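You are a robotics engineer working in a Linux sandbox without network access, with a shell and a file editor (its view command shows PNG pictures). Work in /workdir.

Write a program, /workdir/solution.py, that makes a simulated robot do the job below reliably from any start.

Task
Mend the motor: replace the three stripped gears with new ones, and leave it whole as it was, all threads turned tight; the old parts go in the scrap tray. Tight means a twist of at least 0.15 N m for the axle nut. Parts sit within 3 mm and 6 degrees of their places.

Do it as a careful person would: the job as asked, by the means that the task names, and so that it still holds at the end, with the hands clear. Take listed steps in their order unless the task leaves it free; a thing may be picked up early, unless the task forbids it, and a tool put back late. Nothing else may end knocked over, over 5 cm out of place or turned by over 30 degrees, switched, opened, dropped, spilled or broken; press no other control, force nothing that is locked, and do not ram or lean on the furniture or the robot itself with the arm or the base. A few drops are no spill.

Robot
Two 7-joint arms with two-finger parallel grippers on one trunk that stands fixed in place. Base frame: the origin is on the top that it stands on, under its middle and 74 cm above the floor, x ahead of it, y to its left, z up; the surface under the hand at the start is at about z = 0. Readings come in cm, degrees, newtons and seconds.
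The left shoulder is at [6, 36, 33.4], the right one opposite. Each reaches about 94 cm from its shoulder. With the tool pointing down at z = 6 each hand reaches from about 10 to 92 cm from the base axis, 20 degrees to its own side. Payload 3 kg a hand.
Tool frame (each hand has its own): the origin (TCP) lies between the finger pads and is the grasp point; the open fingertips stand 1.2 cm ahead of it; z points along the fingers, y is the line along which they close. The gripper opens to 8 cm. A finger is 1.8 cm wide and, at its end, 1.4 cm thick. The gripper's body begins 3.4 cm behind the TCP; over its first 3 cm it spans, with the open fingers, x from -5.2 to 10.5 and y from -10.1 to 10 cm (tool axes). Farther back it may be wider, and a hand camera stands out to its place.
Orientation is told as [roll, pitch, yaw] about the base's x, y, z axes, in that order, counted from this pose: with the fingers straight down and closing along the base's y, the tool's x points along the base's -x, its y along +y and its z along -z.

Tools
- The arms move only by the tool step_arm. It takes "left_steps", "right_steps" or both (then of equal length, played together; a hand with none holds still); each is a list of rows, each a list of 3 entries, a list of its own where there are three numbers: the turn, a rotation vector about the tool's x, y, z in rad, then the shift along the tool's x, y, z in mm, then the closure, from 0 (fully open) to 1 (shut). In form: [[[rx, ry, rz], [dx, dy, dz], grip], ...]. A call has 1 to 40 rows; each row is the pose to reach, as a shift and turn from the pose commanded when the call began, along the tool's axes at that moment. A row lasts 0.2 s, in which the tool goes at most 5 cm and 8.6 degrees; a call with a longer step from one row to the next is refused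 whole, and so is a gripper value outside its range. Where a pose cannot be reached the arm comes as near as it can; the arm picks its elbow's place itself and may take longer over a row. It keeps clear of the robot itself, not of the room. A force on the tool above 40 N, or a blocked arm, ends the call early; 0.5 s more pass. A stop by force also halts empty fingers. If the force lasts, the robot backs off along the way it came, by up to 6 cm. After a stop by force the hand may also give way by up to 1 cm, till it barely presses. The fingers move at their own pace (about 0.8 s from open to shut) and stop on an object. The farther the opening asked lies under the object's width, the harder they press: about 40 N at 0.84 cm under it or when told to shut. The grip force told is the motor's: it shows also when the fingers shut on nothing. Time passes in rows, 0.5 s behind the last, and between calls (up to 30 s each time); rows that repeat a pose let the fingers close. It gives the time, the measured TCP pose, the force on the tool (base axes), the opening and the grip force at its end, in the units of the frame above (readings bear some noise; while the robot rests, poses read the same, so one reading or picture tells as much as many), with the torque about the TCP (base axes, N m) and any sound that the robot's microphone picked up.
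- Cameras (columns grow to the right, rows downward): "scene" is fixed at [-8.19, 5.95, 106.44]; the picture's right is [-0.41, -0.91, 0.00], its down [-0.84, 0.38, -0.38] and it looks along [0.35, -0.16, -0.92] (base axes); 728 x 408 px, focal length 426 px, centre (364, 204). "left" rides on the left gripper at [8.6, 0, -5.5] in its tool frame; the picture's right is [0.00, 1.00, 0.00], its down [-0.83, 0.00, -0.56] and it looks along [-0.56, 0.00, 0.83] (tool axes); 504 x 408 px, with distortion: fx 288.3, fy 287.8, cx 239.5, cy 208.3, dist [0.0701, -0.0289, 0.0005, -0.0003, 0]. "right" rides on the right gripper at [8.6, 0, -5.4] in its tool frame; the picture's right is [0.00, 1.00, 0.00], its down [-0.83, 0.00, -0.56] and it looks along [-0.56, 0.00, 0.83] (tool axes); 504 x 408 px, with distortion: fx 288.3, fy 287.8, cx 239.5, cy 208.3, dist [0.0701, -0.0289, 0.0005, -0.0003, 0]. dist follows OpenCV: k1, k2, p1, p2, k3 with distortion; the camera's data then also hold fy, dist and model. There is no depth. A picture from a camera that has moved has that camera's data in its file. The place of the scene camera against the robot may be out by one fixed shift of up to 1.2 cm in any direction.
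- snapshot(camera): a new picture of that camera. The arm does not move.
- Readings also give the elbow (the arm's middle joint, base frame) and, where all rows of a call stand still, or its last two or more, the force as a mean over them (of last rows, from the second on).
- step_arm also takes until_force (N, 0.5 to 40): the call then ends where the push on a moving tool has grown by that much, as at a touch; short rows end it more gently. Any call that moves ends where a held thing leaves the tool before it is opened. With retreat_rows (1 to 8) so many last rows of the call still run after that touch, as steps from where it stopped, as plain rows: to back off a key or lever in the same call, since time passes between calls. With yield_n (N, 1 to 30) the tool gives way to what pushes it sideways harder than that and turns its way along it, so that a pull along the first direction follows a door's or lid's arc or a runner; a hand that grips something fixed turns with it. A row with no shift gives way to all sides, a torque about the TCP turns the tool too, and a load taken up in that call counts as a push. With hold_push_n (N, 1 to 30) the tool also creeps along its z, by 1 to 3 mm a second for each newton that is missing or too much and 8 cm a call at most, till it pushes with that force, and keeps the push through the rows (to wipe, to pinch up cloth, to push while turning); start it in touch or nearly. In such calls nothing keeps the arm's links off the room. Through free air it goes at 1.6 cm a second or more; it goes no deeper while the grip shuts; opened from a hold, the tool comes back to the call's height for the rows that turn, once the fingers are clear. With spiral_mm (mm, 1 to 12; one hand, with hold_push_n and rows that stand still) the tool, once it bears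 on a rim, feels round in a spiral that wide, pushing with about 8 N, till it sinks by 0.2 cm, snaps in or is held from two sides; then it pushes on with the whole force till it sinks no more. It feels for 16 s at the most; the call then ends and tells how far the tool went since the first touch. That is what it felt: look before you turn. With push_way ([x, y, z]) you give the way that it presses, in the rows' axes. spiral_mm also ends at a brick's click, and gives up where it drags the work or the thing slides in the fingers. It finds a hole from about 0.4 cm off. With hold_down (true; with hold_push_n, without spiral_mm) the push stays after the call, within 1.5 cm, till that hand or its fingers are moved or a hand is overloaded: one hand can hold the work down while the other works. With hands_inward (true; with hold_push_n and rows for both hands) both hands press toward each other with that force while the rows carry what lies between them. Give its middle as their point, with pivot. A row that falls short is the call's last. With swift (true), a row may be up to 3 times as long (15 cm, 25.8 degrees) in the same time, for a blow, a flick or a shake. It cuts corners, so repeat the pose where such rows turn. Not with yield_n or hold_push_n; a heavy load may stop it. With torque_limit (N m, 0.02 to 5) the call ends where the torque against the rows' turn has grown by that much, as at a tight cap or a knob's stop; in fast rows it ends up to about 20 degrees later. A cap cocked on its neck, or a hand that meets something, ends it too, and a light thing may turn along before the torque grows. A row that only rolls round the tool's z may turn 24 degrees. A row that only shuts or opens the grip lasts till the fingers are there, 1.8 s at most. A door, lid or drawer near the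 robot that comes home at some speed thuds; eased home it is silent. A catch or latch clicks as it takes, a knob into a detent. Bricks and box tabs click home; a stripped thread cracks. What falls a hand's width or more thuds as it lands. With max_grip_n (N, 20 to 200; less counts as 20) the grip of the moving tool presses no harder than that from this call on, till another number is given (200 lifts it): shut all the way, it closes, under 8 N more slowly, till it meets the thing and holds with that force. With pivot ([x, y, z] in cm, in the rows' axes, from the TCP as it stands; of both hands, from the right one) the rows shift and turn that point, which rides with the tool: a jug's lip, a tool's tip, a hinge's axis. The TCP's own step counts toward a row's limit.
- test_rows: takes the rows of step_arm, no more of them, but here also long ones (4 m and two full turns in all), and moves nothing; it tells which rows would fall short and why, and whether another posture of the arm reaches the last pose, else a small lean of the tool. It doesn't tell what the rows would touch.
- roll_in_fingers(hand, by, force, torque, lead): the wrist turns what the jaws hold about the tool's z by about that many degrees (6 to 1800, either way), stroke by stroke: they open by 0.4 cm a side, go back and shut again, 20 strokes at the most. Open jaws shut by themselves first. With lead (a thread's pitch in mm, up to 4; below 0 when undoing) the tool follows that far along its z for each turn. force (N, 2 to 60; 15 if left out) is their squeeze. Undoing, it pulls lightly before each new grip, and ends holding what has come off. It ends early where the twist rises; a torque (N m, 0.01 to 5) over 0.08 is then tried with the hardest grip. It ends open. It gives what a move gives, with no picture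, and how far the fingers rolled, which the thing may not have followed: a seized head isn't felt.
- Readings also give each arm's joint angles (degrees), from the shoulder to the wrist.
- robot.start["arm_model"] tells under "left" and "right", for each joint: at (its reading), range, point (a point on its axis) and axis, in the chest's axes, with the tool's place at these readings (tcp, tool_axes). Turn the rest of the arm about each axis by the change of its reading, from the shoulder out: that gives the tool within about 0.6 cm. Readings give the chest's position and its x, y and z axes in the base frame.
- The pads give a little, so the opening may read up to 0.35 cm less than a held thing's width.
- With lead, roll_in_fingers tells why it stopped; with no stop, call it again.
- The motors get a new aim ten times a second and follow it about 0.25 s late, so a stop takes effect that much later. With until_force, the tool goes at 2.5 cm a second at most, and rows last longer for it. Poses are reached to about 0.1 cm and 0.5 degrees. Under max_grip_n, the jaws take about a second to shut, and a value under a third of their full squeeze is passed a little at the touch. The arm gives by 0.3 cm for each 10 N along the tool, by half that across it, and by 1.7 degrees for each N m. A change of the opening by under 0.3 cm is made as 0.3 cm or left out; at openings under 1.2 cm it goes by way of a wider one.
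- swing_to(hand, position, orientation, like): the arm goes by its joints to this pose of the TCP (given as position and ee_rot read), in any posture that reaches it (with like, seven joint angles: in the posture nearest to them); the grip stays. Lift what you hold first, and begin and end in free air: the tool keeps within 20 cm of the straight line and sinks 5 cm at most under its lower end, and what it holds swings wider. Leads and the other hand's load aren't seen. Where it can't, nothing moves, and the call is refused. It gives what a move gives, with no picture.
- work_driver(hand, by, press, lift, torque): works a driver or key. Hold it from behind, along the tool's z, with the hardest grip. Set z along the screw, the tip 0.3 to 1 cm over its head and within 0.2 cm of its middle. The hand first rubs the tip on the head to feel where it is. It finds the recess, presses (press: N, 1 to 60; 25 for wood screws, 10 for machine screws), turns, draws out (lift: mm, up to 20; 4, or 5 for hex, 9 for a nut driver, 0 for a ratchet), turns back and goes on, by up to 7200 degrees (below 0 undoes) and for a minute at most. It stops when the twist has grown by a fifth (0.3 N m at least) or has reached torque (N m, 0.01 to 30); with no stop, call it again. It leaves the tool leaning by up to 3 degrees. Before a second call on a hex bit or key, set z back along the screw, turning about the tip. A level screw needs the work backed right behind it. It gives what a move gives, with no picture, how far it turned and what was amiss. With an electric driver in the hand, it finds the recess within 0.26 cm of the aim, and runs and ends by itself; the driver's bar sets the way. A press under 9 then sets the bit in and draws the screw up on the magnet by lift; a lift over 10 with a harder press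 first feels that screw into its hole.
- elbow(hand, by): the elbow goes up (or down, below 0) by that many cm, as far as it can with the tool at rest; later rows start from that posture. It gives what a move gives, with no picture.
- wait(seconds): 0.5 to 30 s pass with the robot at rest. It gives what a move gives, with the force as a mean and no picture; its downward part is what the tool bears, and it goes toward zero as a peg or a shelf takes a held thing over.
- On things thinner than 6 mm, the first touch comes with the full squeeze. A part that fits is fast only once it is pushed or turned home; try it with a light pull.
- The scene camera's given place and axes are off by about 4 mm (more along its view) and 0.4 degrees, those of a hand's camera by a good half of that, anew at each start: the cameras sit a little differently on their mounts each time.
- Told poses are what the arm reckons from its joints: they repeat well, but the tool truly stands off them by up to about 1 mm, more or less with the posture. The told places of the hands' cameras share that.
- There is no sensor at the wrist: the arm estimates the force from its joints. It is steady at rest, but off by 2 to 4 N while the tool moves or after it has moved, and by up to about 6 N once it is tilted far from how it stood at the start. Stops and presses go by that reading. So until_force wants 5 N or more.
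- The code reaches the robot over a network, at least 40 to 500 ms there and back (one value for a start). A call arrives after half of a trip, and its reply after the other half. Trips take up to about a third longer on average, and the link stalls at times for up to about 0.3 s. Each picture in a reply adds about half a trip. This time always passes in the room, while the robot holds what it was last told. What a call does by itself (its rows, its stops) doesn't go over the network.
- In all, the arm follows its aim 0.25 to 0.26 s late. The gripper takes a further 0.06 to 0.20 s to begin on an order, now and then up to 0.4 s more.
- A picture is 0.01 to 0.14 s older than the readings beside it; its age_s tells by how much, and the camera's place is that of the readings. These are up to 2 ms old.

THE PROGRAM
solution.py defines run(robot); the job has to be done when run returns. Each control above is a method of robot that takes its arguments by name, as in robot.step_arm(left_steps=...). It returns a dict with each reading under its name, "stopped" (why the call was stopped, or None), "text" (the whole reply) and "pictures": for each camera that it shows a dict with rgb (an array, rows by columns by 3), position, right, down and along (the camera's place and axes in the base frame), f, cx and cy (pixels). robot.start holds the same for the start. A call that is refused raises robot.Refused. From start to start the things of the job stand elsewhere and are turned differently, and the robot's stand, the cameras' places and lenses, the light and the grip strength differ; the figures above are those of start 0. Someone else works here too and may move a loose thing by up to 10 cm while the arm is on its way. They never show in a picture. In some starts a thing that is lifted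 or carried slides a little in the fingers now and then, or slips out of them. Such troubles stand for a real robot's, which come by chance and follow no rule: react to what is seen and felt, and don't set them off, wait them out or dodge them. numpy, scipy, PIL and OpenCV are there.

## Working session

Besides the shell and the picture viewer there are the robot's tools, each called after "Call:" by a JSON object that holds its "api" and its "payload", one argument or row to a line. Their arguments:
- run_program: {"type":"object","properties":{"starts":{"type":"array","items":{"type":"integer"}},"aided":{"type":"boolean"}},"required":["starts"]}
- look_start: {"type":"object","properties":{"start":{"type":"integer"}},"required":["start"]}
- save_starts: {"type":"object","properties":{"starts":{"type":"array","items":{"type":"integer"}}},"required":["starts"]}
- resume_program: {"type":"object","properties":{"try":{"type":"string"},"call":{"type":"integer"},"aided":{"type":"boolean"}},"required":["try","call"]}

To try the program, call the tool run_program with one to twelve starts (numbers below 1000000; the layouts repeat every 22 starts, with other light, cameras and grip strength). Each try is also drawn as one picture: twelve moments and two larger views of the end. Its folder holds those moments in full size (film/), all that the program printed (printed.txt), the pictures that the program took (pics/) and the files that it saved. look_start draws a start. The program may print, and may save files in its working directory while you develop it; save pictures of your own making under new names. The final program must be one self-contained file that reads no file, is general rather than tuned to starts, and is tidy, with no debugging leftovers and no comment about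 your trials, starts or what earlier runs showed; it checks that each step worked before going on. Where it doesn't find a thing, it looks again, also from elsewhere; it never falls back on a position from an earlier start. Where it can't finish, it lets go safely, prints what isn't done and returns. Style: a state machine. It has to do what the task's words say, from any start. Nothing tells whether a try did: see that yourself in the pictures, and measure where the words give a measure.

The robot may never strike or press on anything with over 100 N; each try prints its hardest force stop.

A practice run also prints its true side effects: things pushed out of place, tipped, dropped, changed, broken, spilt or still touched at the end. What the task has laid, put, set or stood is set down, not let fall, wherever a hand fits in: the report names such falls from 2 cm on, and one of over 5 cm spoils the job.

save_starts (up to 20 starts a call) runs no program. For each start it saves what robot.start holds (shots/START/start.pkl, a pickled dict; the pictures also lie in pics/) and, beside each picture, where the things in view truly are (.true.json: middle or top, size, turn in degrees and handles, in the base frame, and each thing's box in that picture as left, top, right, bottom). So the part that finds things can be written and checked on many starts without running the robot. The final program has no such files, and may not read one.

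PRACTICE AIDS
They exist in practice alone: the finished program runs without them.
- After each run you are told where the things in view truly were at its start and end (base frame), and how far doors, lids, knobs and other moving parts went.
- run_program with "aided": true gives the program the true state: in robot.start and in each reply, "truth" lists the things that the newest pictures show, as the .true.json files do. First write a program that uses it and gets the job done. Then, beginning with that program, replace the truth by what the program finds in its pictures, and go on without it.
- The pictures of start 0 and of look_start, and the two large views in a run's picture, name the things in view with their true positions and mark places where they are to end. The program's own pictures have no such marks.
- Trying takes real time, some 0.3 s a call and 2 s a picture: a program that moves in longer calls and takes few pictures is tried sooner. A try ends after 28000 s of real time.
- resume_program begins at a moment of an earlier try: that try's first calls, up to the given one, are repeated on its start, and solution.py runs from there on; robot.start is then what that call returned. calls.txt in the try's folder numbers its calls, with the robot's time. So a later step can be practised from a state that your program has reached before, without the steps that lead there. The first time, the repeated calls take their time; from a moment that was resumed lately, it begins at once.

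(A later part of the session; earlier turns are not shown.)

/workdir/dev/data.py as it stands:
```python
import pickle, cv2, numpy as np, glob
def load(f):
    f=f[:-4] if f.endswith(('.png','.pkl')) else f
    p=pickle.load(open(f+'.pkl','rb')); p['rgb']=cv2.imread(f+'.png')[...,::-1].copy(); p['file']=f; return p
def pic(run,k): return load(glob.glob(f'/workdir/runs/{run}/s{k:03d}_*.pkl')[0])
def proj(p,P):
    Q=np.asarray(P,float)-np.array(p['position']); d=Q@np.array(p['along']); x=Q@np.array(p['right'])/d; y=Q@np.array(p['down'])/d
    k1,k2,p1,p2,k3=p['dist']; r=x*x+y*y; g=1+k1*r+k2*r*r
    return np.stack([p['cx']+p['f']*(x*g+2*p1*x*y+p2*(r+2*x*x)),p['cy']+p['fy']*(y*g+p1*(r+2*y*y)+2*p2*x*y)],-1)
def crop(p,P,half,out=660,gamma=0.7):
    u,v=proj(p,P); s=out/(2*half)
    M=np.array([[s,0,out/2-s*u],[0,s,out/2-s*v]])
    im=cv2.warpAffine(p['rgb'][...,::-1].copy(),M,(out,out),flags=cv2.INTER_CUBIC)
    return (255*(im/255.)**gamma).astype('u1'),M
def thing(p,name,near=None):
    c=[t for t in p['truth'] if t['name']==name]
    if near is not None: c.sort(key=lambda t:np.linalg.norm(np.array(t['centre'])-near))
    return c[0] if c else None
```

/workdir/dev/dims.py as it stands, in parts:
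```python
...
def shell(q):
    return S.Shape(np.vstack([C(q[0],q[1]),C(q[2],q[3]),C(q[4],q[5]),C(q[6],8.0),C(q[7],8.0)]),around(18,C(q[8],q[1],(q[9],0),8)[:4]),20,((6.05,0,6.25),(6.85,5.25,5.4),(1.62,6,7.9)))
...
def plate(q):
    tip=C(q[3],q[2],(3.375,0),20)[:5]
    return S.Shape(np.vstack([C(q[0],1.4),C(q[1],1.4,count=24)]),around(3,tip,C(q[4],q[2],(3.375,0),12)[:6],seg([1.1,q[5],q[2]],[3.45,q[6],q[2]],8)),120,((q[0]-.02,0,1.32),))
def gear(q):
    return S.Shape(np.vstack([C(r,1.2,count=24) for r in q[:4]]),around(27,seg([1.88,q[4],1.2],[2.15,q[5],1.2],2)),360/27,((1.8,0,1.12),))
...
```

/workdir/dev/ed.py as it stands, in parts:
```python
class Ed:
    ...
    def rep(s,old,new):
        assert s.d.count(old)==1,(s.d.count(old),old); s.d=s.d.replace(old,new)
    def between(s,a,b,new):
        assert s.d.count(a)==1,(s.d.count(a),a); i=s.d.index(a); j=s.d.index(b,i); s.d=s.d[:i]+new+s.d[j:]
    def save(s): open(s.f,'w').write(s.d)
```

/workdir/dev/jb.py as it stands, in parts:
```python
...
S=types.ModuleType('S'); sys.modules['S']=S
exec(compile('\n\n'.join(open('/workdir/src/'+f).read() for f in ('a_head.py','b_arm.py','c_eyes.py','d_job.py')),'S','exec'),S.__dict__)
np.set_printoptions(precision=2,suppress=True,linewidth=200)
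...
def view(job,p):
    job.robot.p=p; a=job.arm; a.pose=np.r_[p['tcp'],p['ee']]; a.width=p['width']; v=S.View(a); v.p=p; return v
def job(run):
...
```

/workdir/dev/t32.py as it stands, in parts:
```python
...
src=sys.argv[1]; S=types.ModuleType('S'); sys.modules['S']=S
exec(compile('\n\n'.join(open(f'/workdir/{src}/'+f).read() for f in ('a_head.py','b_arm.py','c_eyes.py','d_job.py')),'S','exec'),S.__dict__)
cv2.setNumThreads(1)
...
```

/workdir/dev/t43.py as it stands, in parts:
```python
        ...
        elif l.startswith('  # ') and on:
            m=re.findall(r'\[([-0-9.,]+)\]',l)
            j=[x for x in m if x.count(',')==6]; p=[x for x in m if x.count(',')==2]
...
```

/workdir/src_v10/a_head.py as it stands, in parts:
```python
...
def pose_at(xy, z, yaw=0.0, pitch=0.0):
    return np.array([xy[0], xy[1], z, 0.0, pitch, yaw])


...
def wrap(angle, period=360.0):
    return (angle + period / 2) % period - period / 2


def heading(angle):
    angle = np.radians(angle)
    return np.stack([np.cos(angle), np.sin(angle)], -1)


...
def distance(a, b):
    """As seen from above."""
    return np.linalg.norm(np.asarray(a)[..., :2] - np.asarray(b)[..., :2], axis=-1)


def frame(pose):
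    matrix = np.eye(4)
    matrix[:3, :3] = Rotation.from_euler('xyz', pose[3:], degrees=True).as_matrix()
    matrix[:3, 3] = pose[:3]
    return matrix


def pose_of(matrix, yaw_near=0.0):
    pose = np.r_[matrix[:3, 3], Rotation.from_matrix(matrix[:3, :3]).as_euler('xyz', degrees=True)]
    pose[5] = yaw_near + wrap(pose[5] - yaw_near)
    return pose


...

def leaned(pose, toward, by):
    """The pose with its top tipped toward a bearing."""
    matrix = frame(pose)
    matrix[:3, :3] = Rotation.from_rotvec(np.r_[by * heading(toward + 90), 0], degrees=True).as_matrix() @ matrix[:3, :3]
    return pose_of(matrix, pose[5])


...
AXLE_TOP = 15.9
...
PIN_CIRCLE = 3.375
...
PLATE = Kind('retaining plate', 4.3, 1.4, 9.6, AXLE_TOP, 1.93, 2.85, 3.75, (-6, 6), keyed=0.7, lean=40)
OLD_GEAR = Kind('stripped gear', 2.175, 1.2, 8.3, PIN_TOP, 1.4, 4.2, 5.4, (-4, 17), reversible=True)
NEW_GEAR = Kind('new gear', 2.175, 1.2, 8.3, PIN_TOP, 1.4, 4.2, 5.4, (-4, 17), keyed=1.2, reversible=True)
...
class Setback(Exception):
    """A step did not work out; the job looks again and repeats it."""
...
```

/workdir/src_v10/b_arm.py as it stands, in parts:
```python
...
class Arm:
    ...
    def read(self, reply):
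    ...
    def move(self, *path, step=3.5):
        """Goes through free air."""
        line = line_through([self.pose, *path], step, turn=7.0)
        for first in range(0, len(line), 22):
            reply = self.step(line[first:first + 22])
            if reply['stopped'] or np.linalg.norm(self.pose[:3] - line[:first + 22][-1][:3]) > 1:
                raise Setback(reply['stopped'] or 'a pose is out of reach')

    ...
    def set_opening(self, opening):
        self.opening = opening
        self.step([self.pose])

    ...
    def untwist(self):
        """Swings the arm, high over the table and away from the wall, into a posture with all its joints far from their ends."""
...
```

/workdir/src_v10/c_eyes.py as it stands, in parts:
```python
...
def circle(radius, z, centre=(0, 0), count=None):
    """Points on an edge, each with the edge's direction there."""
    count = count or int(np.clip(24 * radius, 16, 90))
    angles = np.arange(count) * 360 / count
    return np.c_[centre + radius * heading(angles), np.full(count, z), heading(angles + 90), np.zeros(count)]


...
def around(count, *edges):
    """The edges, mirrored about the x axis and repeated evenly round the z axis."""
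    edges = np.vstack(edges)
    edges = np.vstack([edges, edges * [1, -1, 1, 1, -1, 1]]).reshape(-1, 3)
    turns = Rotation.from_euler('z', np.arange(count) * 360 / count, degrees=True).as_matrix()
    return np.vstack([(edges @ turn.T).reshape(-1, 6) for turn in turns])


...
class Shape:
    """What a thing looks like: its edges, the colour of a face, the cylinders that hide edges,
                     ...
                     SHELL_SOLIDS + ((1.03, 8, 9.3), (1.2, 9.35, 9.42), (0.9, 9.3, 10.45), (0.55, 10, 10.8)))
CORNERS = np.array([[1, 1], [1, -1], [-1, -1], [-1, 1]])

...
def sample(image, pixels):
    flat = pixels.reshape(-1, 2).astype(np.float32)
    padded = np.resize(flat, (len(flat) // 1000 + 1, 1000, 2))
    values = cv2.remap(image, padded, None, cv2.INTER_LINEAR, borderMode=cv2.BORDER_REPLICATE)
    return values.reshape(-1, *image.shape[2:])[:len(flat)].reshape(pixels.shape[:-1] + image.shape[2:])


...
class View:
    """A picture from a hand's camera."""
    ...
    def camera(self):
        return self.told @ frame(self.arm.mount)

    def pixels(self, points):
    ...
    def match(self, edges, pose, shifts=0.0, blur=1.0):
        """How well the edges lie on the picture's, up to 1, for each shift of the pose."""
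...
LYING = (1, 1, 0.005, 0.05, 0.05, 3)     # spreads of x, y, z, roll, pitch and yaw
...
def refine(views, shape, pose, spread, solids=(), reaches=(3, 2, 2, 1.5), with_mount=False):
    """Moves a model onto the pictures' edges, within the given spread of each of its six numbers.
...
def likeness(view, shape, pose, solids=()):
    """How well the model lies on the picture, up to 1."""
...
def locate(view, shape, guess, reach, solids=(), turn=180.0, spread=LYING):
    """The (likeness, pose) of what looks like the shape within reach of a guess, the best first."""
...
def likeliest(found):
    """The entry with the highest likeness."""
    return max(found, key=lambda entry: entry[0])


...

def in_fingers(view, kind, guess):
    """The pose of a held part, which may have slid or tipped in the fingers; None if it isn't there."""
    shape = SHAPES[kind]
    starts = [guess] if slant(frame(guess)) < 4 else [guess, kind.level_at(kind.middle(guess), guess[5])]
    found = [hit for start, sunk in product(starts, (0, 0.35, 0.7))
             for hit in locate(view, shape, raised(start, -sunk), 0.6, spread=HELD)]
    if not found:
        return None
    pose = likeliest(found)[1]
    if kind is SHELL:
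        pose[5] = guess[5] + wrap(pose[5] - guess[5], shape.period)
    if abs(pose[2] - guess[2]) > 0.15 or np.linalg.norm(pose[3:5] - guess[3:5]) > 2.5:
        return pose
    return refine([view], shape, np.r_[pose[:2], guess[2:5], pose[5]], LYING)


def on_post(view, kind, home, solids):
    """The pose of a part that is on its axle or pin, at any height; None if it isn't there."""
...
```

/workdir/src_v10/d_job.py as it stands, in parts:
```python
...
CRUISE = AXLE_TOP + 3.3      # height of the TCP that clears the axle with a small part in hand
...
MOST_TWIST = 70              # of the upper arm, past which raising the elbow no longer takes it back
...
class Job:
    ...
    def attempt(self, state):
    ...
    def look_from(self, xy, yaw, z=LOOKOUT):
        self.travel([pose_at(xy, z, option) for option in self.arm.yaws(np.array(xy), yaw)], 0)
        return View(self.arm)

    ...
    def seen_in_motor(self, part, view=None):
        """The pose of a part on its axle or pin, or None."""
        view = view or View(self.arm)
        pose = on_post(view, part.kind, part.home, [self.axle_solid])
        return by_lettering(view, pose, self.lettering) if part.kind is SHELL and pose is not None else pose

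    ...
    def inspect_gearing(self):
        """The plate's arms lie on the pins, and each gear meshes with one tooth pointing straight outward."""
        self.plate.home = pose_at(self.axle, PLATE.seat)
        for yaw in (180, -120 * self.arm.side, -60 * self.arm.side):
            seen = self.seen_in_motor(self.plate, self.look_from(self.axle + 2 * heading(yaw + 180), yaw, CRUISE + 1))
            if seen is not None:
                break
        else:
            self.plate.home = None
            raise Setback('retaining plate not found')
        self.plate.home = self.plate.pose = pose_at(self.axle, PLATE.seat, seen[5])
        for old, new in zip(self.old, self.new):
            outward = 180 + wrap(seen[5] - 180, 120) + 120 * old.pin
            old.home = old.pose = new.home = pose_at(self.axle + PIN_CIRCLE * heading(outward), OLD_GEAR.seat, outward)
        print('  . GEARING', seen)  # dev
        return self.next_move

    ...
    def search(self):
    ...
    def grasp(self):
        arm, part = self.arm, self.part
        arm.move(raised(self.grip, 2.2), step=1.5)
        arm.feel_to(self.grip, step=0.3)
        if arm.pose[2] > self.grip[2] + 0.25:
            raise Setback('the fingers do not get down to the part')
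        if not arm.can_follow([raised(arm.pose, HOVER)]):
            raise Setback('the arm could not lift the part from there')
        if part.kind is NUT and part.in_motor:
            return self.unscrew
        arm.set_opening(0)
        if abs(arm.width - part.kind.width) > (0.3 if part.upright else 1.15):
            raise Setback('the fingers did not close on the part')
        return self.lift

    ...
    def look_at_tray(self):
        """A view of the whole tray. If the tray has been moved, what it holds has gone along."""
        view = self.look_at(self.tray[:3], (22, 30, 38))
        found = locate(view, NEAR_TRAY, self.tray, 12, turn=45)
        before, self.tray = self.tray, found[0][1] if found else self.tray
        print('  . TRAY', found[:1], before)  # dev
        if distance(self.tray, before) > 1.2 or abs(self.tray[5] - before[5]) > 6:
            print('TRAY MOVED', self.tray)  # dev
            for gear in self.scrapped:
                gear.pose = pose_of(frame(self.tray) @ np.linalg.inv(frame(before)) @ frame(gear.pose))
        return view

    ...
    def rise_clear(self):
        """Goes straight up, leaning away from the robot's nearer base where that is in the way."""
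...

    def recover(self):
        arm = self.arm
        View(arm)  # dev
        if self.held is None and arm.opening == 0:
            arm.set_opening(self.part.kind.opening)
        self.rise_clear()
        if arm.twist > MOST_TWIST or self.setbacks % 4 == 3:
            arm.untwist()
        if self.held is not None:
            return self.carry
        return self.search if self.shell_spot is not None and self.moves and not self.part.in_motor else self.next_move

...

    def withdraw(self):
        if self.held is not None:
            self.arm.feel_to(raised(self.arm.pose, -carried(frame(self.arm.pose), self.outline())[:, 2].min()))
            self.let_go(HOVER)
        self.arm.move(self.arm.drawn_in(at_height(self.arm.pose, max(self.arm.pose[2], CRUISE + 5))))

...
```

View /workdir/v/m.png

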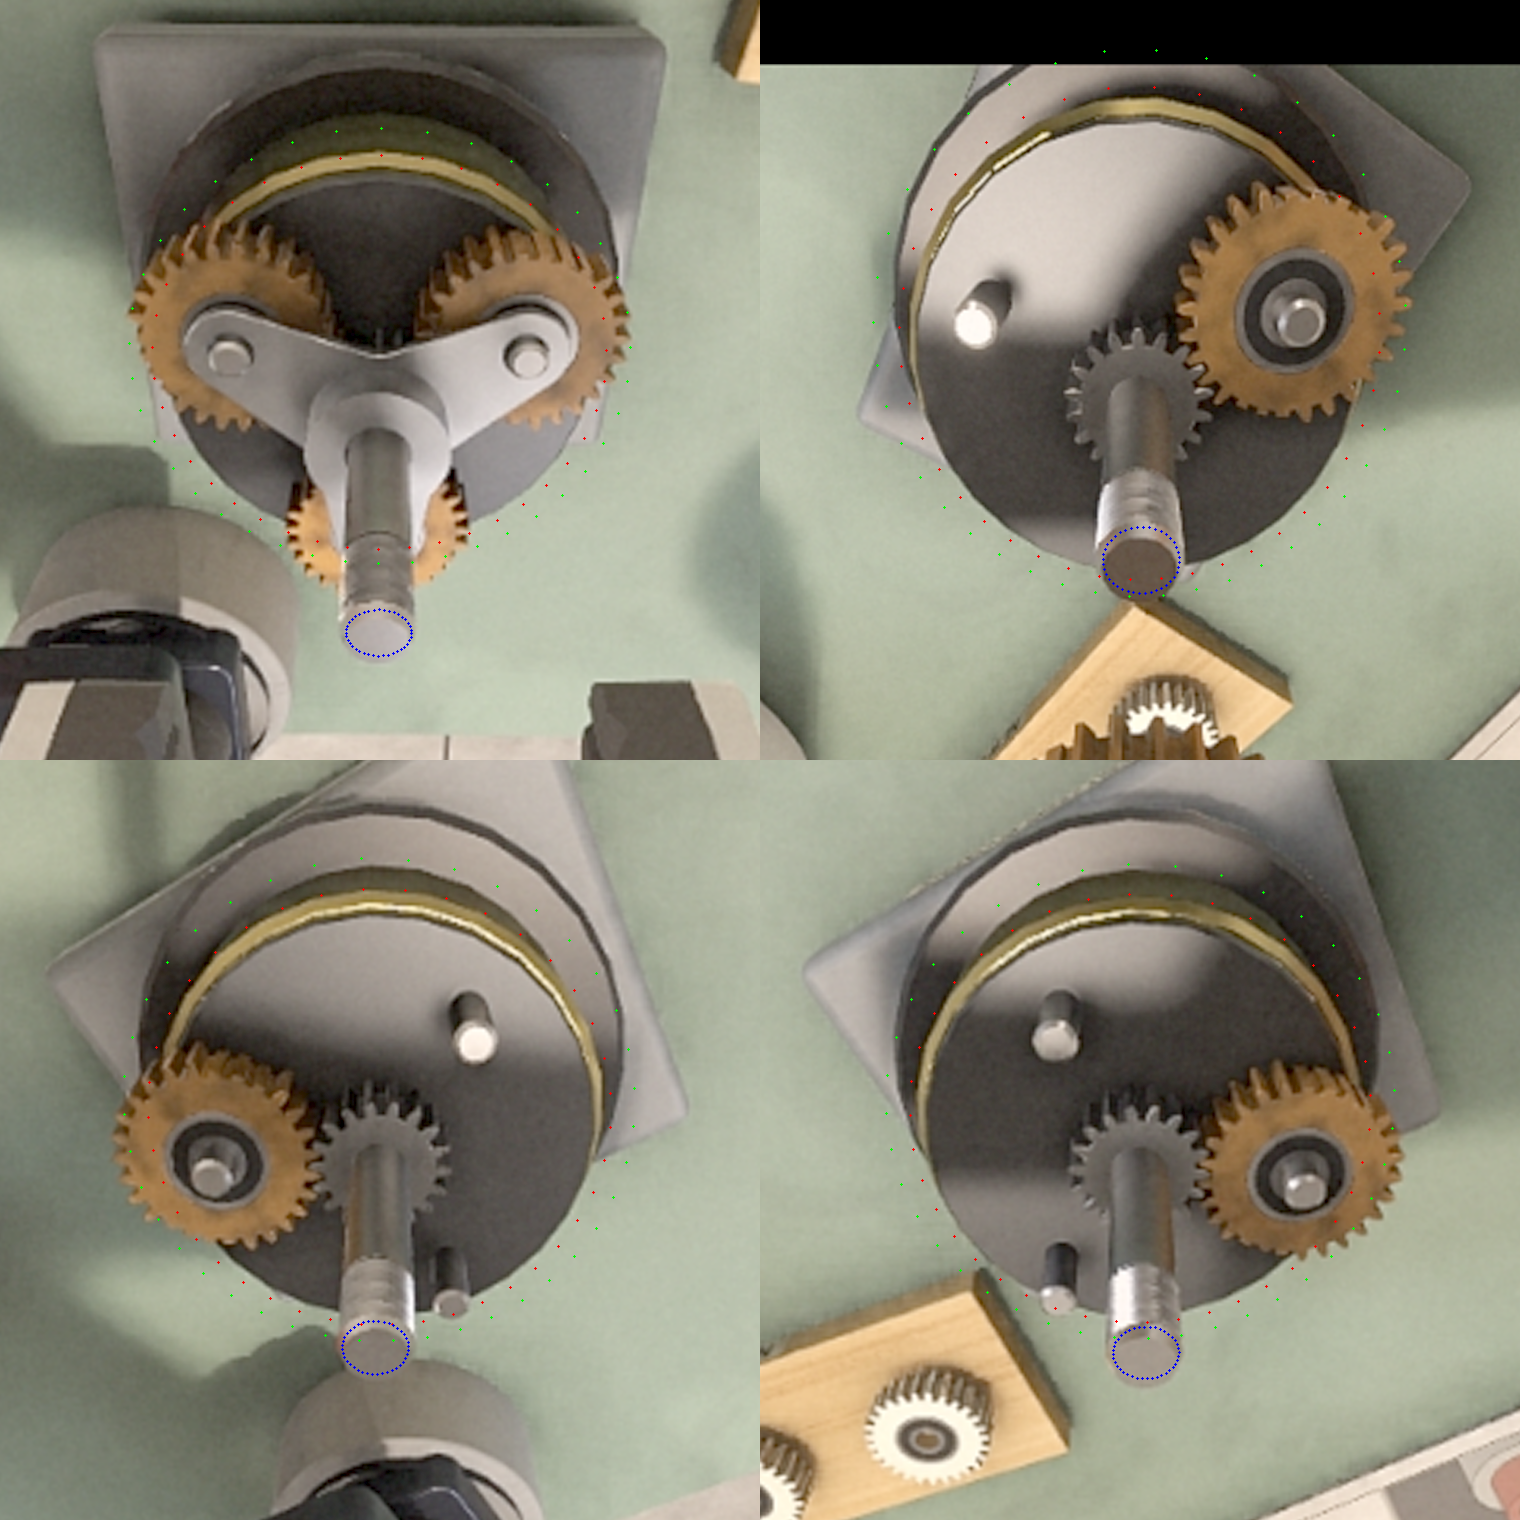

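```bash
cd /workdir; cat > dev/t61.py <<'P'
import sys; sys.path.insert(0,'/workdir/dev')
from jb import *
views=[]
for run in ('042_start296','042_start297','042_start298','042_start299','042_start300','042_start301','042_start303'):
    j=job(run)
    for f in sorted(glob.glob(f'runs/{run}/s*_carry_stripped.pkl'))[:3]+glob.glob(f'runs/{run}/s*inspect*.pkl')+sorted(glob.glob(f'runs/{run}/s*check_seat_new.pkl')):
        p=load(f); v=view(j,p)
        if S.distance(v.hand[:2,3],j.axle)<6: views.append((v,j.axle))
print(len(views))
rs=np.arange(4.2,7.2,0.04); zs=np.arange(3.5,8.8,0.08)
M=np.zeros((len(zs),len(rs)))
for v,ax in views:
    for a,z in enumerate(zs):
        for b,r in enumerate(rs):
            M[a,b]+=v.match(S.circle(r,z,count=48),S.pose_at(ax,0))/len(views)
from scipy import ndimage
pk=(M==ndimage.maximum_filter(M,5))&(M>0.25)
for a,b in zip(*np.nonzero(pk)): print(round(rs[b],2),round(zs[a],2),round(M[a,b],2))
rs=np.arange(0.2,0.6,0.02); zs=np.arange(9.9,10.7,0.04)
M=np.zeros((len(zs),len(rs)))
for v,ax in views:
    for a,z in enumerate(zs):
        for b,r in enumerate(rs):
            e=np.vstack([S.circle(r,z,S.PIN_CIRCLE*S.heading(180+120*k),12) for k in range(3)])
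            M[a,b]+=v.match(e,S.pose_at(ax,0))/len(views)
pk=(M==ndimage.maximum_filter(M,5))&(M>0.15)
for a,b in zip(*np.nonzero(pk)): print('pin',round(rs[b],2),round(zs[a],2),round(M[a,b],2))
rs=np.arange(0.3,0.8,0.02); zs=np.arange(15.4,16.3,0.04)
M=np.zeros((len(zs),len(rs)))
for v,ax in views:
    for a,z in enumerate(zs):
        for b,r in enumerate(rs):
            M[a,b]+=v.match(S.circle(r,z,count=16),S.pose_at(ax,0))/len(views)
pk=(M==ndimage.maximum_filter(M,5))&(M>0.15)
for a,b in zip(*np.nonzero(pk)): print('axle',round(rs[b],2),round(zs[a],2),round(M[a,b],2))
P
time python dev/t61.py
```

```text
50
5.96 5.18 0.33
5.08 5.82 0.26
4.76 7.98 0.51
pin 0.44 9.98 0.39
axle 0.48 15.84 0.4
real	2m28.388s
user	2m22.668s
sys	0m2.466s
```

```bash
cd /workdir; cat > dev/t62.py <<'P'
import sys; sys.path.insert(0,'/workdir/dev')
from jb import *
views=[]
for run in ('042_start296','042_start297','042_start298','042_start299','042_start300','042_start301','042_start303'):
    j=job(run)
    for f in sorted(glob.glob(f'runs/{run}/s*_carry_stripped.pkl'))[1:3]+sorted(glob.glob(f'runs/{run}/s*check_seat_new.pkl'))[:2]:
        p=load(f); v=view(j,p)
        if S.distance(v.hand[:2,3],j.axle)<6: views.append((v,j.axle))
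rs=np.arange(0.24,0.5,0.02); zs=np.arange(10.0,10.5,0.04)
M=np.zeros((len(zs),len(rs)))
for v,ax in views:
    for a,z in enumerate(zs):
        for b,r in enumerate(rs):
            e=np.vstack([S.circle(r,z,S.PIN_CIRCLE*S.heading(180+120*k),12) for k in range(3)])
            M[a,b]+=v.match(e,S.pose_at(ax,0),blur=0.7)/len(views)
print(rs); print(np.c_[zs,M])
P
time python dev/t62.py
```

```text
[0.24 0.26 0.28 0.3  0.32 0.34 0.36 0.38 0.4  0.42 0.44 0.46 0.48]
[[10.    0.2   0.22  0.24  0.27  0.3   0.33  0.34  0.35  0.36  0.36  0.35  0.34  0.32]
 [10.04  0.21  0.23  0.25  0.28  0.31  0.33  0.35  0.36  0.36  0.36  0.35  0.34  0.32]
 [10.08  0.21  0.23  0.26  0.29  0.32  0.34  0.35  0.36  0.36  0.35  0.34  0.33  0.31]
 [10.12  0.21  0.24  0.26  0.29  0.32  0.34  0.35  0.36  0.36  0.35  0.33  0.32  0.31]
 [10.16  0.21  0.24  0.27  0.3   0.32  0.33  0.35  0.35  0.35  0.34  0.33  0.31  0.3 ]
 [10.2   0.21  0.24  0.27  0.3   0.32  0.33  0.34  0.34  0.34  0.33  0.32  0.3   0.29]
 [10.24  0.22  0.24  0.27  0.29  0.31  0.32  0.33  0.33  0.32  0.32  0.3   0.29  0.28]
 [10.28  0.22  0.24  0.27  0.29  0.31  0.32  0.32  0.31  0.31  0.3   0.29  0.28  0.27]
 [10.32  0.22  0.24  0.26  0.29  0.3   0.31  0.31  0.3   0.29  0.29  0.28  0.28  0.27]
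 [10.36  0.21  0.24  0.26  0.28  0.29  0.3   0.29  0.28  0.28  0.27  0.27  0.27  0.26]
 [10.4   0.21  0.23  0.25  0.26  0.28  0.28  0.28  0.27  0.27  0.26  0.26  0.26  0.25]
 [10.44  0.2   0.22  0.24  0.25  0.26  0.26  0.26  0.26  0.25  0.25  0.25  0.25  0.24]
 [10.48  0.19  0.21  0.22  0.23  0.24  0.24  0.24  0.24  0.24  0.24  0.24  0.23  0.23]]
real	0m19.050s
user	0m17.251s
sys	0m2.071s
```

```bash
cd /workdir; python - <<'P'
import sys; sys.path.insert(0,'dev')
from ed import Ed
e=Ed('c_eyes.py')
e.rep("CORNERS = np.array(", """CARRIER_RIM = circle(4.76, 7.98)
OPEN_MOTOR = Shape([CARRIER_RIM, circle(5.96, 5.18), circle(0.48, 15.84), around(3, circle(0.38, 10.18, (PIN_CIRCLE, 0), 24)[:12])],
                   120, 'grey', circle(3.8, 8.3, count=8), [(4.7, 5, 7.9), (0.55, 8, 15.7)], enough=0.3)
CORNERS = np.array(""")
e.save()
P
cat > dev/t63.py <<'P'
import sys; sys.path.insert(0,'/workdir/dev')
from jb import *
rng=np.random.default_rng(0)
for run in sys.argv[1:]:
    j=job(run)
    for f in sorted(glob.glob(f'runs/{run}/s*.pkl')):
        p=load(f); v=view(j,p)
        if S.distance(v.hand[:2,3],j.axle)>6 or v.hand[2,3]<18 or v.hand[2,3]>26 or 'survey' in f: continue
        t=time.time()
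        g=S.pose_at(j.axle+rng.uniform(-1,1,2),0,180+rng.uniform(-5,5))
        found=S.locate(v,S.OPEN_MOTOR,g,3,turn=14)
        print(run[-3:],f.split('/')[-1][:-4].ljust(34),[(round(s,2),np.r_[q[:2]-j.axle,q[5]-180].round(2).tolist()) for s,q in found],round(time.time()-t,1))
P
python dev/t63.py 042_start302 042_start303 042_start297
```

```text
302 s008_carry_axle                    [] 0.6
302 s011_carry_spacer                  [] 0.5
302 s014_carry_hub                     [] 0.4
302 s016_search_hub                    [] 0.5
302 s017_carry_hub                     [] 0.4
302 s020_inspect_gearing_retaining     [] 0.3
302 s021_carry_retaining               [(np.float64(0.46), [-0.05, 0.07, 2.35])] 0.3
302 s024_carry_stripped                [(np.float64(0.42), [-0.15, 0.06, 3.66])] 0.2
302 s027_carry_stripped                [(np.float64(0.59), [0.07, -0.13, 0.8])] 0.2
302 s031_search_stripped               [(np.float64(0.46), [0.22, -0.07, 9.34])] 0.3
302 s032_search_stripped               [(np.float64(0.5), [0.18, 0.18, -17.9])] 0.2
302 s033_search_stripped               [(np.float64(0.6), [0.44, -0.02, -1.84])] 0.2
303 s008_carry_axle                    [] 0.8
303 s011_carry_spacer                  [] 0.7
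303 s014_carry_hub                     [] 0.4
303 s017_inspect_gearing_retaining     [] 0.2
303 s018_carry_retaining               [(np.float64(0.34), [-0.27, 0.22, 2.7])] 0.3
303 s021_carry_stripped                [(np.float64(0.36), [0.02, -0.08, -13.96])] 0.1
303 s024_carry_stripped                [(np.float64(0.53), [0.09, 0.1, 10.75])] 0.1
303 s027_carry_stripped                [(np.float64(0.62), [-0.14, 0.05, 1.2])] 0.1
303 s032_fit_new                       [(np.float64(0.75), [0.05, -0.11, 1.28])] 0.1
303 s033_check_seat_new                [(np.float64(0.66), [0.05, -0.07, 1.4])] 0.1
303 s036_fit_new                       [(np.float64(0.6), [-0.03, 0.15, -0.12])] 0.1
303 s037_check_seat_new                [(np.float64(0.61), [-0.04, 0.18, -0.1])] 0.2
303 s040_fit_new                       [(np.float64(0.47), [-0.1, 0.03, -1.07])] 0.2
303 s041_check_seat_new                [(np.float64(0.43), [-0.15, 0.06, -0.04])] 0.2
303 s044_fit_retaining                 [(np.float64(0.4), [-0.3, 0.2, 3.33])] 0.3
303 s045_check_seat_retaining          [(np.float64(0.38), [-0.38, 0.17, 1.77])] 0.2
303 s048_fit_hub                       [] 0.4
303 s049_check_seat_hub                [] 0.3
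303 s052_fit_spacer                    [] 0.5
303 s053_check_seat_spacer             [] 0.4
303 s056_fit_axle                      [] 0.5
303 s057_check_seat_axle               [] 0.4
297 s008_carry_axle                    [] 0.5
297 s011_carry_spacer                  [] 0.4
297 s014_carry_hub                     [] 0.5
297 s017_inspect_gearing_retaining     [] 0.3
297 s018_carry_retaining               [(np.float64(0.31), [-0.29, 0.59, 15.55])] 0.3
297 s021_carry_stripped                [(np.float64(0.33), [-0.09, 0.12, -16.45])] 0.2
297 s024_carry_stripped                [(np.float64(0.62), [-0.1, -0.11, -0.68])] 0.2
297 s027_carry_stripped                [(np.float64(0.63), [0.11, -0.04, 1.16])] 0.2
297 s035_fit_new                       [(np.float64(0.71), [-0.04, 0.15, -0.7])] 0.2
297 s036_check_seat_new                [(np.float64(0.66), [-0.06, 0.18, -0.69])] 0.2
297 s039_fit_new                       [(np.float64(0.47), [-0.06, -0.09, -12.55])] 0.2
297 s040_check_seat_new                [(np.float64(0.61), [-0.05, -0.09, 1.23])] 0.2
297 s043_fit_new                       [(np.float64(0.33), [0.15, -0.01, 14.95])] 0.2
297 s044_check_seat_new                [(np.float64(0.48), [0.14, -0.05, 0.59])] 0.2
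297 s047_fit_retaining                 [(np.float64(0.49), [0.15, -0.13, 0.29])] 0.4
297 s048_check_seat_retaining          [(np.float64(0.44), [0.03, -0.1, -1.1])] 0.2
297 s051_fit_hub                       [] 0.4
297 s052_check_seat_hub                [] 0.4
297 s055_fit_spacer                    [] 0.4
297 s056_check_seat_spacer             [] 0.5
297 s059_fit_axle                      [] 0.5
297 s060_check_seat_axle               [] 0.5
```

```bash
cd /workdir; python - <<'P'
import sys; sys.path.insert(0,'dev')
from ed import Ed
e=Ed('c_eyes.py')
e.rep("def in_fingers(view", '''def open_motor(views, guess):
    """The pose of the open motor near a guess, from opposite views of it; None if they don't show it clearly."""
    def scores(pose):
        return [likeness(view, OPEN_MOTOR, pose) for view in views]

    def fitted(pose):
        pose = refine(views, OPEN_MOTOR, pose, LYING, reaches=(4, 3, 2))
        pose = max((pose_at(pose, 0, guess[5] + by) for by in range(-15, 16)), key=lambda option: sum(scores(option)))
        pose = refine(views, OPEN_MOTOR, pose, LYING)
        return min(scores(pose)), pose

    found = [fitted(pose) for view in views for _, pose in locate(view, OPEN_MOTOR, guess, 3, turn=14)]
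    score, pose = likeliest([*found, fitted(guess)])
    print('  . CORE', score, pose - guess)  # dev
    return pose if score > OPEN_MOTOR.enough else None


def in_fingers(view''')
e.save()
P
cat > dev/t64.py <<'P'
import sys,os; sys.path.insert(0,'/workdir/dev')
from jb import *
rng=np.random.default_rng(0)
n=0
for d in sorted(glob.glob('runs/0[234]*'))[::-1]:
    run=d[5:]
    fs=[f for f in sorted(glob.glob(f'{d}/s*_search_*.pkl')) if re.search('stripped|new|retaining',f)]
    if len(fs)<3: continue
    try: j=job(run)
    except Exception as ex: continue
    near=[]
    for f in fs:
        p=pickle.load(open(f,'rb'))
        if S.distance(np.array(p['tcp']),j.axle)<0.5 and abs(p['tcp'][2]-21.2)<0.3: near.append((f,p['ee'][2]))
    for (f1,y1),(f2,y2) in zip(near,near[1:]):
        if abs(S.wrap(y1-y2))>170:
            ps=[load(f) for f in (f1,f2)]; vs=[view(j,p) for p in ps]
            c=thing(ps[0],'hub motor core') if ps[0]['truth'] else None
            off=np.r_[rng.uniform(-.7,.7,2),0,0,0,rng.uniform(-5,5)]
            import io,contextlib; b=io.StringIO()
            with contextlib.redirect_stdout(b): q=S.open_motor(vs,S.pose_at(j.axle,0,180)+off)
            print(run,f1.split('/')[-1][:-4].ljust(24),b.getvalue().split()[2][:4],None if q is None else np.r_[q[:2]-j.axle,q[5]-180], c and (c['centre'][:2],c['yaw']))
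            n+=1
    if n>36: break
P
time python dev/t64.py
```

```text
042_start302 s032_search_stripped     0.40 [ 0.43 -0.01 -1.97] ([15.3, -8.0], -92.0)
040_start275 s028_search_stripped     0.36 [-0.05  0.08  3.27] ([15.0, 2.0], -90.0)
036_start244 s030_search_stripped     0.28 None ([15.0, -8.0], -90.0)
035_start231 s048_search_new          0.43 [ 0.13 -0.01 -0.77] ([15.0, 2.0], -90.0)
035_start231 s172_search_new          0.46 [ 0.16 -0.05 -0.69] ([15.0, 2.0], -90.0)
035_start228 s028_search_stripped     0.30 [-0.09 -0.04 -4.19] ([15.0, 2.0], -90.0)
035_start228 s116_search_stripped     0.22 None ([15.0, 2.0], -90.0)
035_start226 s050_search_new          0.39 [0.03 0.09 0.03] ([15.0, -8.0], -90.0)
real	1m20.497s
user	1m10.070s
sys	0m7.778s
```

```bash
cd /workdir; cat > dev/t65.py <<'P'
import sys; sys.path.insert(0,'/workdir/dev')
from jb import *
ims=[]
for run in ('042_start296','042_start297','042_start299','042_start303'):
    j=job(run)
    f=sorted(glob.glob(f'runs/{run}/s*_fit_new.pkl'))[0]
    p=load(f); v=view(j,p); ax=j.axle
    # polar unwrap at z=8.3
    rr,aa=np.meshgrid(np.arange(3.6,7.2,0.02),v.yaw+np.arange(-360,0,0.25),indexing='ij')
    P=np.dstack([ax+rr[...,None]*S.heading(aa),np.full(rr.shape,8.3)])
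    im=S.sample(v.image,v.pixels(P)); im=(255*(im/255)**0.6).astype('u1')[...,::-1].copy()
    for r in (4,4.5,5,5.5,6): im[int((r-3.6)/0.02),::6]=(0,0,255)
    ims.append(im); print(v.camera[:3,3]-np.r_[ax,0],v.yaw)
cv2.imwrite('v/m.png',np.vstack(ims))
P
python dev/t65.py
```

```text
[ 5.23 -0.58 24.44] 177.6
[ 5.04 -0.32 24.19] 176.9
[ 5.05  1.04 24.42] -175.9
[ 5.5   0.91 24.52] -174.8
```

View /workdir/v/m.png

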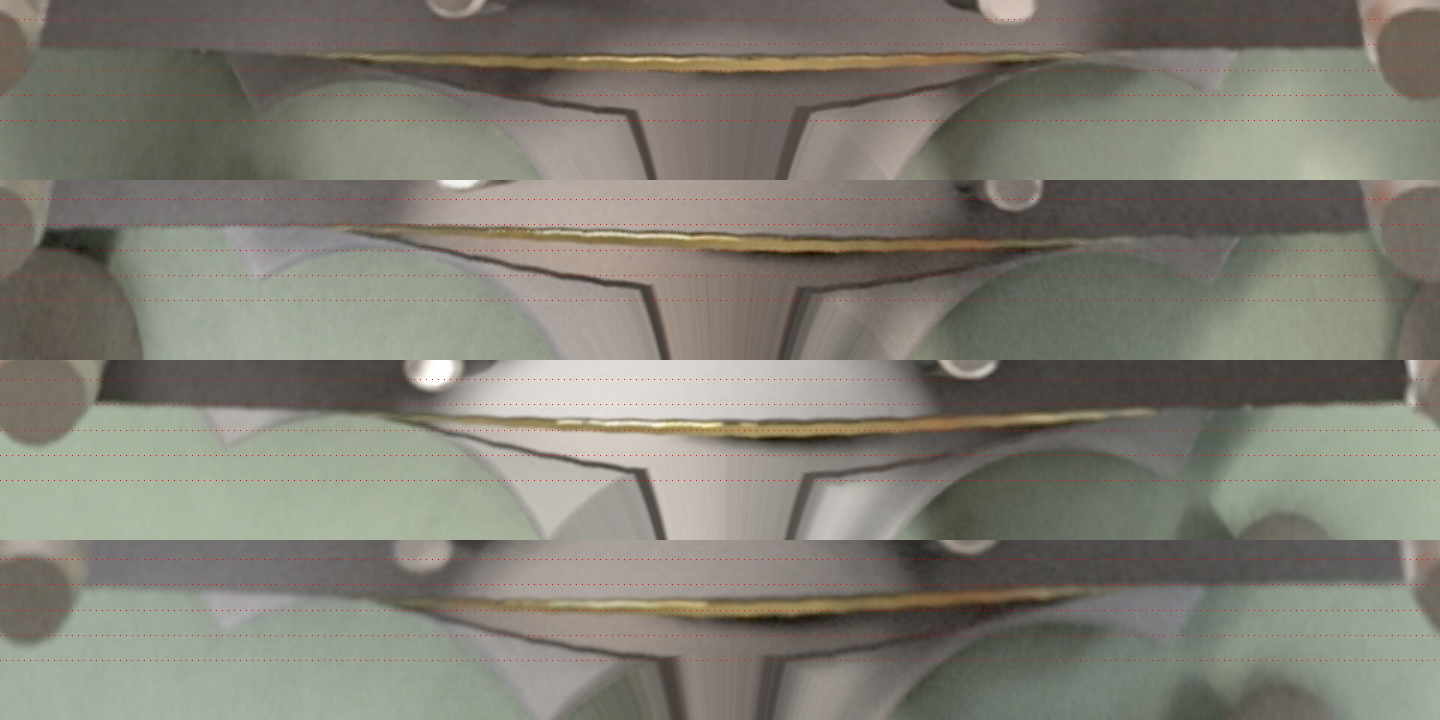

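```bash
cd /workdir; python - <<'P'
import sys; sys.path.insert(0,'dev')
from ed import Ed
e=Ed('c_eyes.py')
e.between("CARRIER_RIM = ","CORNERS = np.array(", """OPEN_MOTOR = Shape([circle(4.6, 8.28), circle(5.05, 7.0), circle(5.96, 5.18), circle(0.48, 15.84),
                    around(3, circle(0.38, 10.18, (PIN_CIRCLE, 0), 32)[:16])],
                   120, 'grey', circle(3.8, 8.3, count=8), [(4.55, 7, 8.2), (5.0, 5, 6.9), (0.55, 8, 15.7)], enough=0.3)
""")
e.save()
P
grep -n -A4 "^OPEN_MOTOR" src/c_eyes.py; cat dev/ed.py; python dev/t64.py; python dev/t63.py 042_start302 042_start303 042_start297 | grep -v '\[\] '
```

```text
87:OPEN_MOTOR = Shape([circle(4.6, 8.28), circle(5.05, 7.0), circle(5.96, 5.18), circle(0.48, 15.84),
88-                    around(3, circle(0.38, 10.18, (PIN_CIRCLE, 0), 32)[:16])],
89-                   120, 'grey', circle(3.8, 8.3, count=8), [(4.55, 7, 8.2), (5.0, 5, 6.9), (0.55, 8, 15.7)], enough=0.3)
90-CORNERS = np.array([[1, 1], [1, -1], [-1, -1], [-1, 1]])
91-
class Ed:
    def __init__(s,f): s.f='/workdir/src/'+f; s.d=open(s.f).read()
    def rep(s,old,new):
        assert s.d.count(old)==1,(s.d.count(old),old); s.d=s.d.replace(old,new)
    def between(s,a,b,new):
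        assert s.d.count(a)==1,(s.d.count(a),a); i=s.d.index(a); j=s.d.index(b,i); s.d=s.d[:i]+new+s.d[j:]
    def save(s): open(s.f,'w').write(s.d)
042_start302 s032_search_stripped     0.41 [ 0.39 -0.02 -2.06] ([15.3, -8.0], -92.0)
040_start275 s028_search_stripped     0.34 [-0.05  0.09  3.27] ([15.0, 2.0], -90.0)
036_start244 s030_search_stripped     0.25 None ([15.0, -8.0], -90.0)
035_start231 s048_search_new          0.42 [-0.16  0.06 -0.27] ([15.0, 2.0], -90.0)
035_start231 s172_search_new          0.43 [-0.11  0.02 -0.4 ] ([15.0, 2.0], -90.0)
035_start228 s028_search_stripped     0.26 None ([15.0, 2.0], -90.0)
035_start228 s116_search_stripped     0.23 None ([15.0, 2.0], -90.0)
035_start226 s050_search_new          0.35 [-0.07 -0.07 -0.3 ] ([15.0, -8.0], -90.0)
302 s021_carry_retaining               [(np.float64(0.37), [-0.45, 0.36, -0.27])] 0.4
302 s024_carry_stripped                [(np.float64(0.36), [-0.13, 0.09, 12.16])] 0.2
302 s027_carry_stripped                [(np.float64(0.6), [0.02, -0.09, -0.26])] 0.2
302 s031_search_stripped               [(np.float64(0.54), [0.22, -0.06, -2.52])] 0.2
302 s032_search_stripped               [(np.float64(0.56), [0.2, 0.14, -2.27])] 0.2
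302 s033_search_stripped               [(np.float64(0.6), [0.4, -0.03, -2.03])] 0.2
303 s018_carry_retaining               [(np.float64(0.31), [-0.18, 0.14, 3.15])] 0.5
303 s021_carry_stripped                [(np.float64(0.32), [0.15, -0.04, -6.38])] 0.2
303 s024_carry_stripped                [(np.float64(0.57), [0.05, 0.11, 0.12])] 0.2
303 s027_carry_stripped                [(np.float64(0.6), [-0.2, -0.04, 0.2])] 0.3
303 s032_fit_new                       [(np.float64(0.74), [0.06, -0.11, 0.36])] 0.3
303 s033_check_seat_new                [(np.float64(0.7), [0.09, -0.05, -0.27])] 0.4
303 s036_fit_new                       [(np.float64(0.59), [0.06, 0.12, 1.33])] 0.3
303 s037_check_seat_new                [(np.float64(0.61), [-0.02, 0.21, 0.15])] 0.3
303 s040_fit_new                       [(np.float64(0.41), [-0.16, 0.04, 0.92])] 0.3
303 s041_check_seat_new                [(np.float64(0.4), [-0.13, 0.06, -0.57])] 0.6
303 s045_check_seat_retaining          [(np.float64(0.44), [-0.18, 0.11, 0.54])] 0.6
297 s018_carry_retaining               [(np.float64(0.35), [-0.05, -0.13, 2.07])] 0.6
297 s024_carry_stripped                [(np.float64(0.56), [-0.1, -0.13, 0.75])] 0.2
297 s027_carry_stripped                [(np.float64(0.63), [0.05, -0.07, 0.2])] 0.3
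297 s035_fit_new                       [(np.float64(0.68), [0.04, 0.16, 0.39])] 0.3
297 s036_check_seat_new                [(np.float64(0.64), [0.03, 0.17, 0.12])] 0.3
297 s039_fit_new                       [(np.float64(0.59), [-0.04, -0.07, 0.88])] 0.3
297 s040_check_seat_new                [(np.float64(0.58), [-0.11, -0.06, -0.29])] 0.2
297 s043_fit_new                       [(np.float64(0.43), [0.07, -0.06, 0.64])] 0.2
297 s044_check_seat_new                [(np.float64(0.43), [0.11, -0.1, -1.74])] 0.4
297 s047_fit_retaining                 [(np.float64(0.49), [-0.05, -0.13, 3.13])] 0.5
297 s048_check_seat_retaining          [(np.float64(0.48), [-0.02, -0.13, 0.53])] 0.3
```

```bash
cd /workdir; python - <<'P'
import sys; sys.path.insert(0,'dev')
from ed import Ed
e=Ed('c_eyes.py')
e.between("def open_motor(views","def in_fingers(view", '''def open_motor(views, guess):
    """The pose of the open motor near a guess, from two opposite views of it; None unless they agree."""
    poses = [pose for view in views for _, pose in locate(view, OPEN_MOTOR, guess, 3, turn=14)[:1]]
    print('  . CORE', [pose - guess for pose in poses])  # dev
    agreed = len(poses) == 2 and distance(*poses) < 0.45 and abs(poses[0][5] - poses[1][5]) < 3
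    return np.mean(poses, 0) if agreed else None


''')
e.rep("(0.55, 8, 15.7)], enough=0.3)","(0.55, 8, 15.7)])")
e.save()
e=Ed('d_job.py')
e.rep("""            raise Setback('the fingers did not close on the part')
""","""            if part.in_motor:
                part.pose = part.home
            raise Setback('the fingers did not close on the part')
""")
e.between("    def recover(self):","    def withdraw(self):", '''    def free_hand(self):
        """Lets go of what the fingers have shut on in vain, and goes up."""
        if self.held is None and self.arm.opening == 0:
            self.arm.set_opening(self.part.kind.opening)
        self.rise_clear()

    def recover(self):
        arm = self.arm
        View(arm)  # dev
        at_pins = self.plate.home is not None and not self.shell.in_motor and distance(arm.pose, self.axle) < 5
        dragged = at_pins and arm.pose[2] < AXLE_TOP and self.part is not self.shell
        self.free_hand()
        if arm.twist > MOST_TWIST or self.setbacks % 4 == 3:
            arm.untwist()
        return self.check_motor if dragged else self.resume

    def check_motor(self):
        """Measures the open motor anew, since a part that binds on a pin can drag it along."""
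        before = pose_at(self.axle, 0, self.plate.home[5])
        after = open_motor([self.look_from(self.axle, yaw * self.arm.side, CRUISE + 3.5) for yaw in (-30, -210)], before)
        if after is not None and distance(after, before) > 0.2:
            print('MOTOR MOVED', after - before)  # dev
            self.axle = after[:2]
            for part in self.parts:
                part.home = moved_along(part.home, before, after)
                part.pose = moved_along(part.pose, before, after) if part.in_motor else part.pose
        return self.resume

    def resume(self):
        if self.held is not None:
            return self.carry
        return self.search if self.shell_spot is not None and self.moves and not self.part.in_motor else self.next_move

    def give_up(self):
        """Puts down what the hand holds and withdraws."""
        self.attempt(self.free_hand)
        if self.held is not None:
            self.attempt(self.set_aside)
        self.attempt(self.withdraw)
        print('Not done:', ', '.join(f'{move.__name__} {part.kind.name}' for part, move in self.moves) or 'the last check')
        return None

''')
e.rep("gear.pose = pose_of(frame(self.tray) @ np.linalg.inv(frame(before)) @ frame(gear.pose))","gear.pose = moved_along(gear.pose, before, self.tray)")
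e.save()
e=Ed('a_head.py')
e.rep("def leaned(pose", '''def moved_along(pose, before, after):
    """The pose of a thing once what it rests on has gone from one place on the table to another."""
    return pose_of(frame(pose_at(after, 0, after[5])) @ np.linalg.inv(frame(pose_at(before, 0, before[5]))) @ frame(pose), pose[5])


def leaned(pose''')
e.save()
P
sed -i 's/b.getvalue().split()\[2\]\[:4\]/b.getvalue().strip()[8:]/' dev/t64.py; python dev/t64.py
```

```text
042_start302 s032_search_stripped     array([ 0.02,  0.46,  0.  ,  0.01, -0.03,  2.66]), array([0.21, 0.29, 0.  , 0.02, 0.01, 2.55])] [ 0.3   0.05 -1.98] ([15.3, -8.0], -92.0)
040_start275 s028_search_stripped     array([ 0.64, -0.31,  0.  ,  0.01,  0.  , -3.73]), array([ 0.7 , -0.53,  0.  ,  0.  ,  0.02, -4.03])] [-0.01  0.02  0.25] ([15.0, 2.0], -90.0)
036_start244 s030_search_stripped     array([-0.04, -0.22,  0.  ,  0.01, -0.  , -0.66]), array([-0.27, -0.43,  0.  ,  0.01, -0.  , -0.67])] [-0.   -0.   -0.23] ([15.0, -8.0], -90.0)
035_start231 s048_search_new          array([-0.77, -0.39,  0.  ,  0.01,  0.01,  4.71]), array([-0.46, -0.39,  0.  ,  0.01, -0.01,  5.12])] [-0.    0.05 -0.06] ([15.0, 2.0], -90.0)
035_start231 s172_search_new          array([-0.63,  0.66,  0.  ,  0.01,  0.02, -2.72]), array([-0.34,  0.66,  0.  ,  0.  , -0.01, -2.59])] [ 0.02  0.   -0.36] ([15.0, 2.0], -90.0)
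035_start228 s028_search_stripped     array([ 0.57, -0.41,  0.  , -0.01,  0.  , -0.3 ])] None ([15.0, 2.0], -90.0)
035_start228 s116_search_stripped     array([ 0.4 ,  0.23,  0.  , -0.01,  0.02,  4.87])] None ([15.0, 2.0], -90.0)
035_start226 s050_search_new          array([ 0.44, -0.32,  0.  , -0.  , -0.01, -1.72]), array([ 0.58, -0.11, -0.  , -0.01,  0.  , 16.65])] None ([15.0, -8.0], -90.0)
```

```bash
cd /workdir; python - <<'P'
import sys; sys.path.insert(0,'dev')
from ed import Ed
e=Ed('d_job.py')
e.between("        at_pins = self.plate.home","    def check_motor", '''        at_pins = (self.moves and self.part.kind in (PLATE, OLD_GEAR, NEW_GEAR)
                   and distance(arm.pose, self.axle) < 5 and arm.pose[2] < AXLE_TOP)
        self.free_hand()
        if arm.twist > MOST_TWIST or self.setbacks % 4 == 3:
            arm.untwist()
        return self.check_motor if at_pins and self.part.home is not None else self.resume

''')
e.rep("""        self.plate.home = pose_at(self.axle, PLATE.seat)
        for yaw in (180, -120 * self.arm.side, -60 * self.arm.side):
            seen = self.seen_in_motor(self.plate, self.look_from(self.axle + 2 * heading(yaw + 180), yaw, CRUISE + 1))
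            if seen is not None:
                break
        else:
            self.plate.home = None
""","""        for yaw in (180, -120 * self.arm.side, -60 * self.arm.side):
            view = self.look_from(self.axle + 2 * heading(yaw + 180), yaw, CRUISE + 1)
            seen = on_post(view, PLATE, pose_at(self.axle, PLATE.seat), [self.axle_solid])
            if seen is not None:
                break
        else:
""")
e.save()
import re,glob,numpy as np
rows=[]
for f in sorted(glob.glob('runs/0[34]*/log.txt')):
    L=open(f).read().split('\n')
    for i,l in enumerate(L):
        if l.startswith('STATE lift stripped'):
            def g(l):
                a=re.findall(r'\[([-0-9.,]+)\]',l); return [np.array(x.split(','),float) for x in a[:4]], float(l.split()[2])
            try: (a,t0),(b,t1)=g(L[i-1]),g(L[i+1])
            except Exception: continue
            if len(a)<4 or len(b)<4 or a[0][2]<9 : continue
            rows.append((f[5:17],np.linalg.norm((b[0]-a[0])[:2]),t1-t0,a[1][2],a[3][2],b[3][2],a[3][1],np.linalg.norm(a[2][:2]),'STOP' in L[i+1]))
print(len(rows))
for r in sorted(rows,key=lambda r:-r[1])[:14]: print(r[0],*[round(float(x),2) for x in r[1:]])
print(sum(r[4]>90 for r in rows), [ (r[0],round(r[1],2),r[4]) for r in rows if r[-1]])
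P
```

```text
314
042_start302 0.8 2.4 49.6 117.5 104.9 -20.9 7.69 1.0
033_start210 0.15 1.8 -60.6 22.9 24.2 3.5 4.0 0.0
038_start272 0.14 1.9 -60.4 42.3 45.7 4.9 2.88 0.0
041_start293 0.13 1.7 -59.8 28.6 31.3 16.7 6.38 0.0
040_start284 0.13 1.6 49.7 77.7 67.4 -9.9 0.58 0.0
035_start230 0.11 1.8 -49.6 124.5 117.3 -24.3 3.3 0.0
037_start253 0.11 1.7 -60.6 42.6 45.8 4.6 0.51 0.0
041_start294 0.11 1.8 -60.2 40.4 43.5 4.5 3.62 0.0
037_start256 0.11 1.9 -60.6 27.1 29.9 16.5 4.16 0.0
036_start243 0.11 1.8 49.7 110.4 101.9 -30.3 5.72 0.0
041_start291 0.1 1.6 179.2 15.3 16.8 10.5 3.16 0.0
034_start180 0.1 1.7 -60.4 42.7 46.0 4.7 3.37 0.0
034_start201 0.1 1.6 -60.2 9.1 9.8 3.5 1.72 0.0
038_start271 0.09 1.6 -60.4 30.2 33.1 17.1 3.55 0.0
68 [('037_start244', np.float64(0.05), np.float64(18.2)), ('042_start302', np.float64(0.8), np.float64(117.5))]
```

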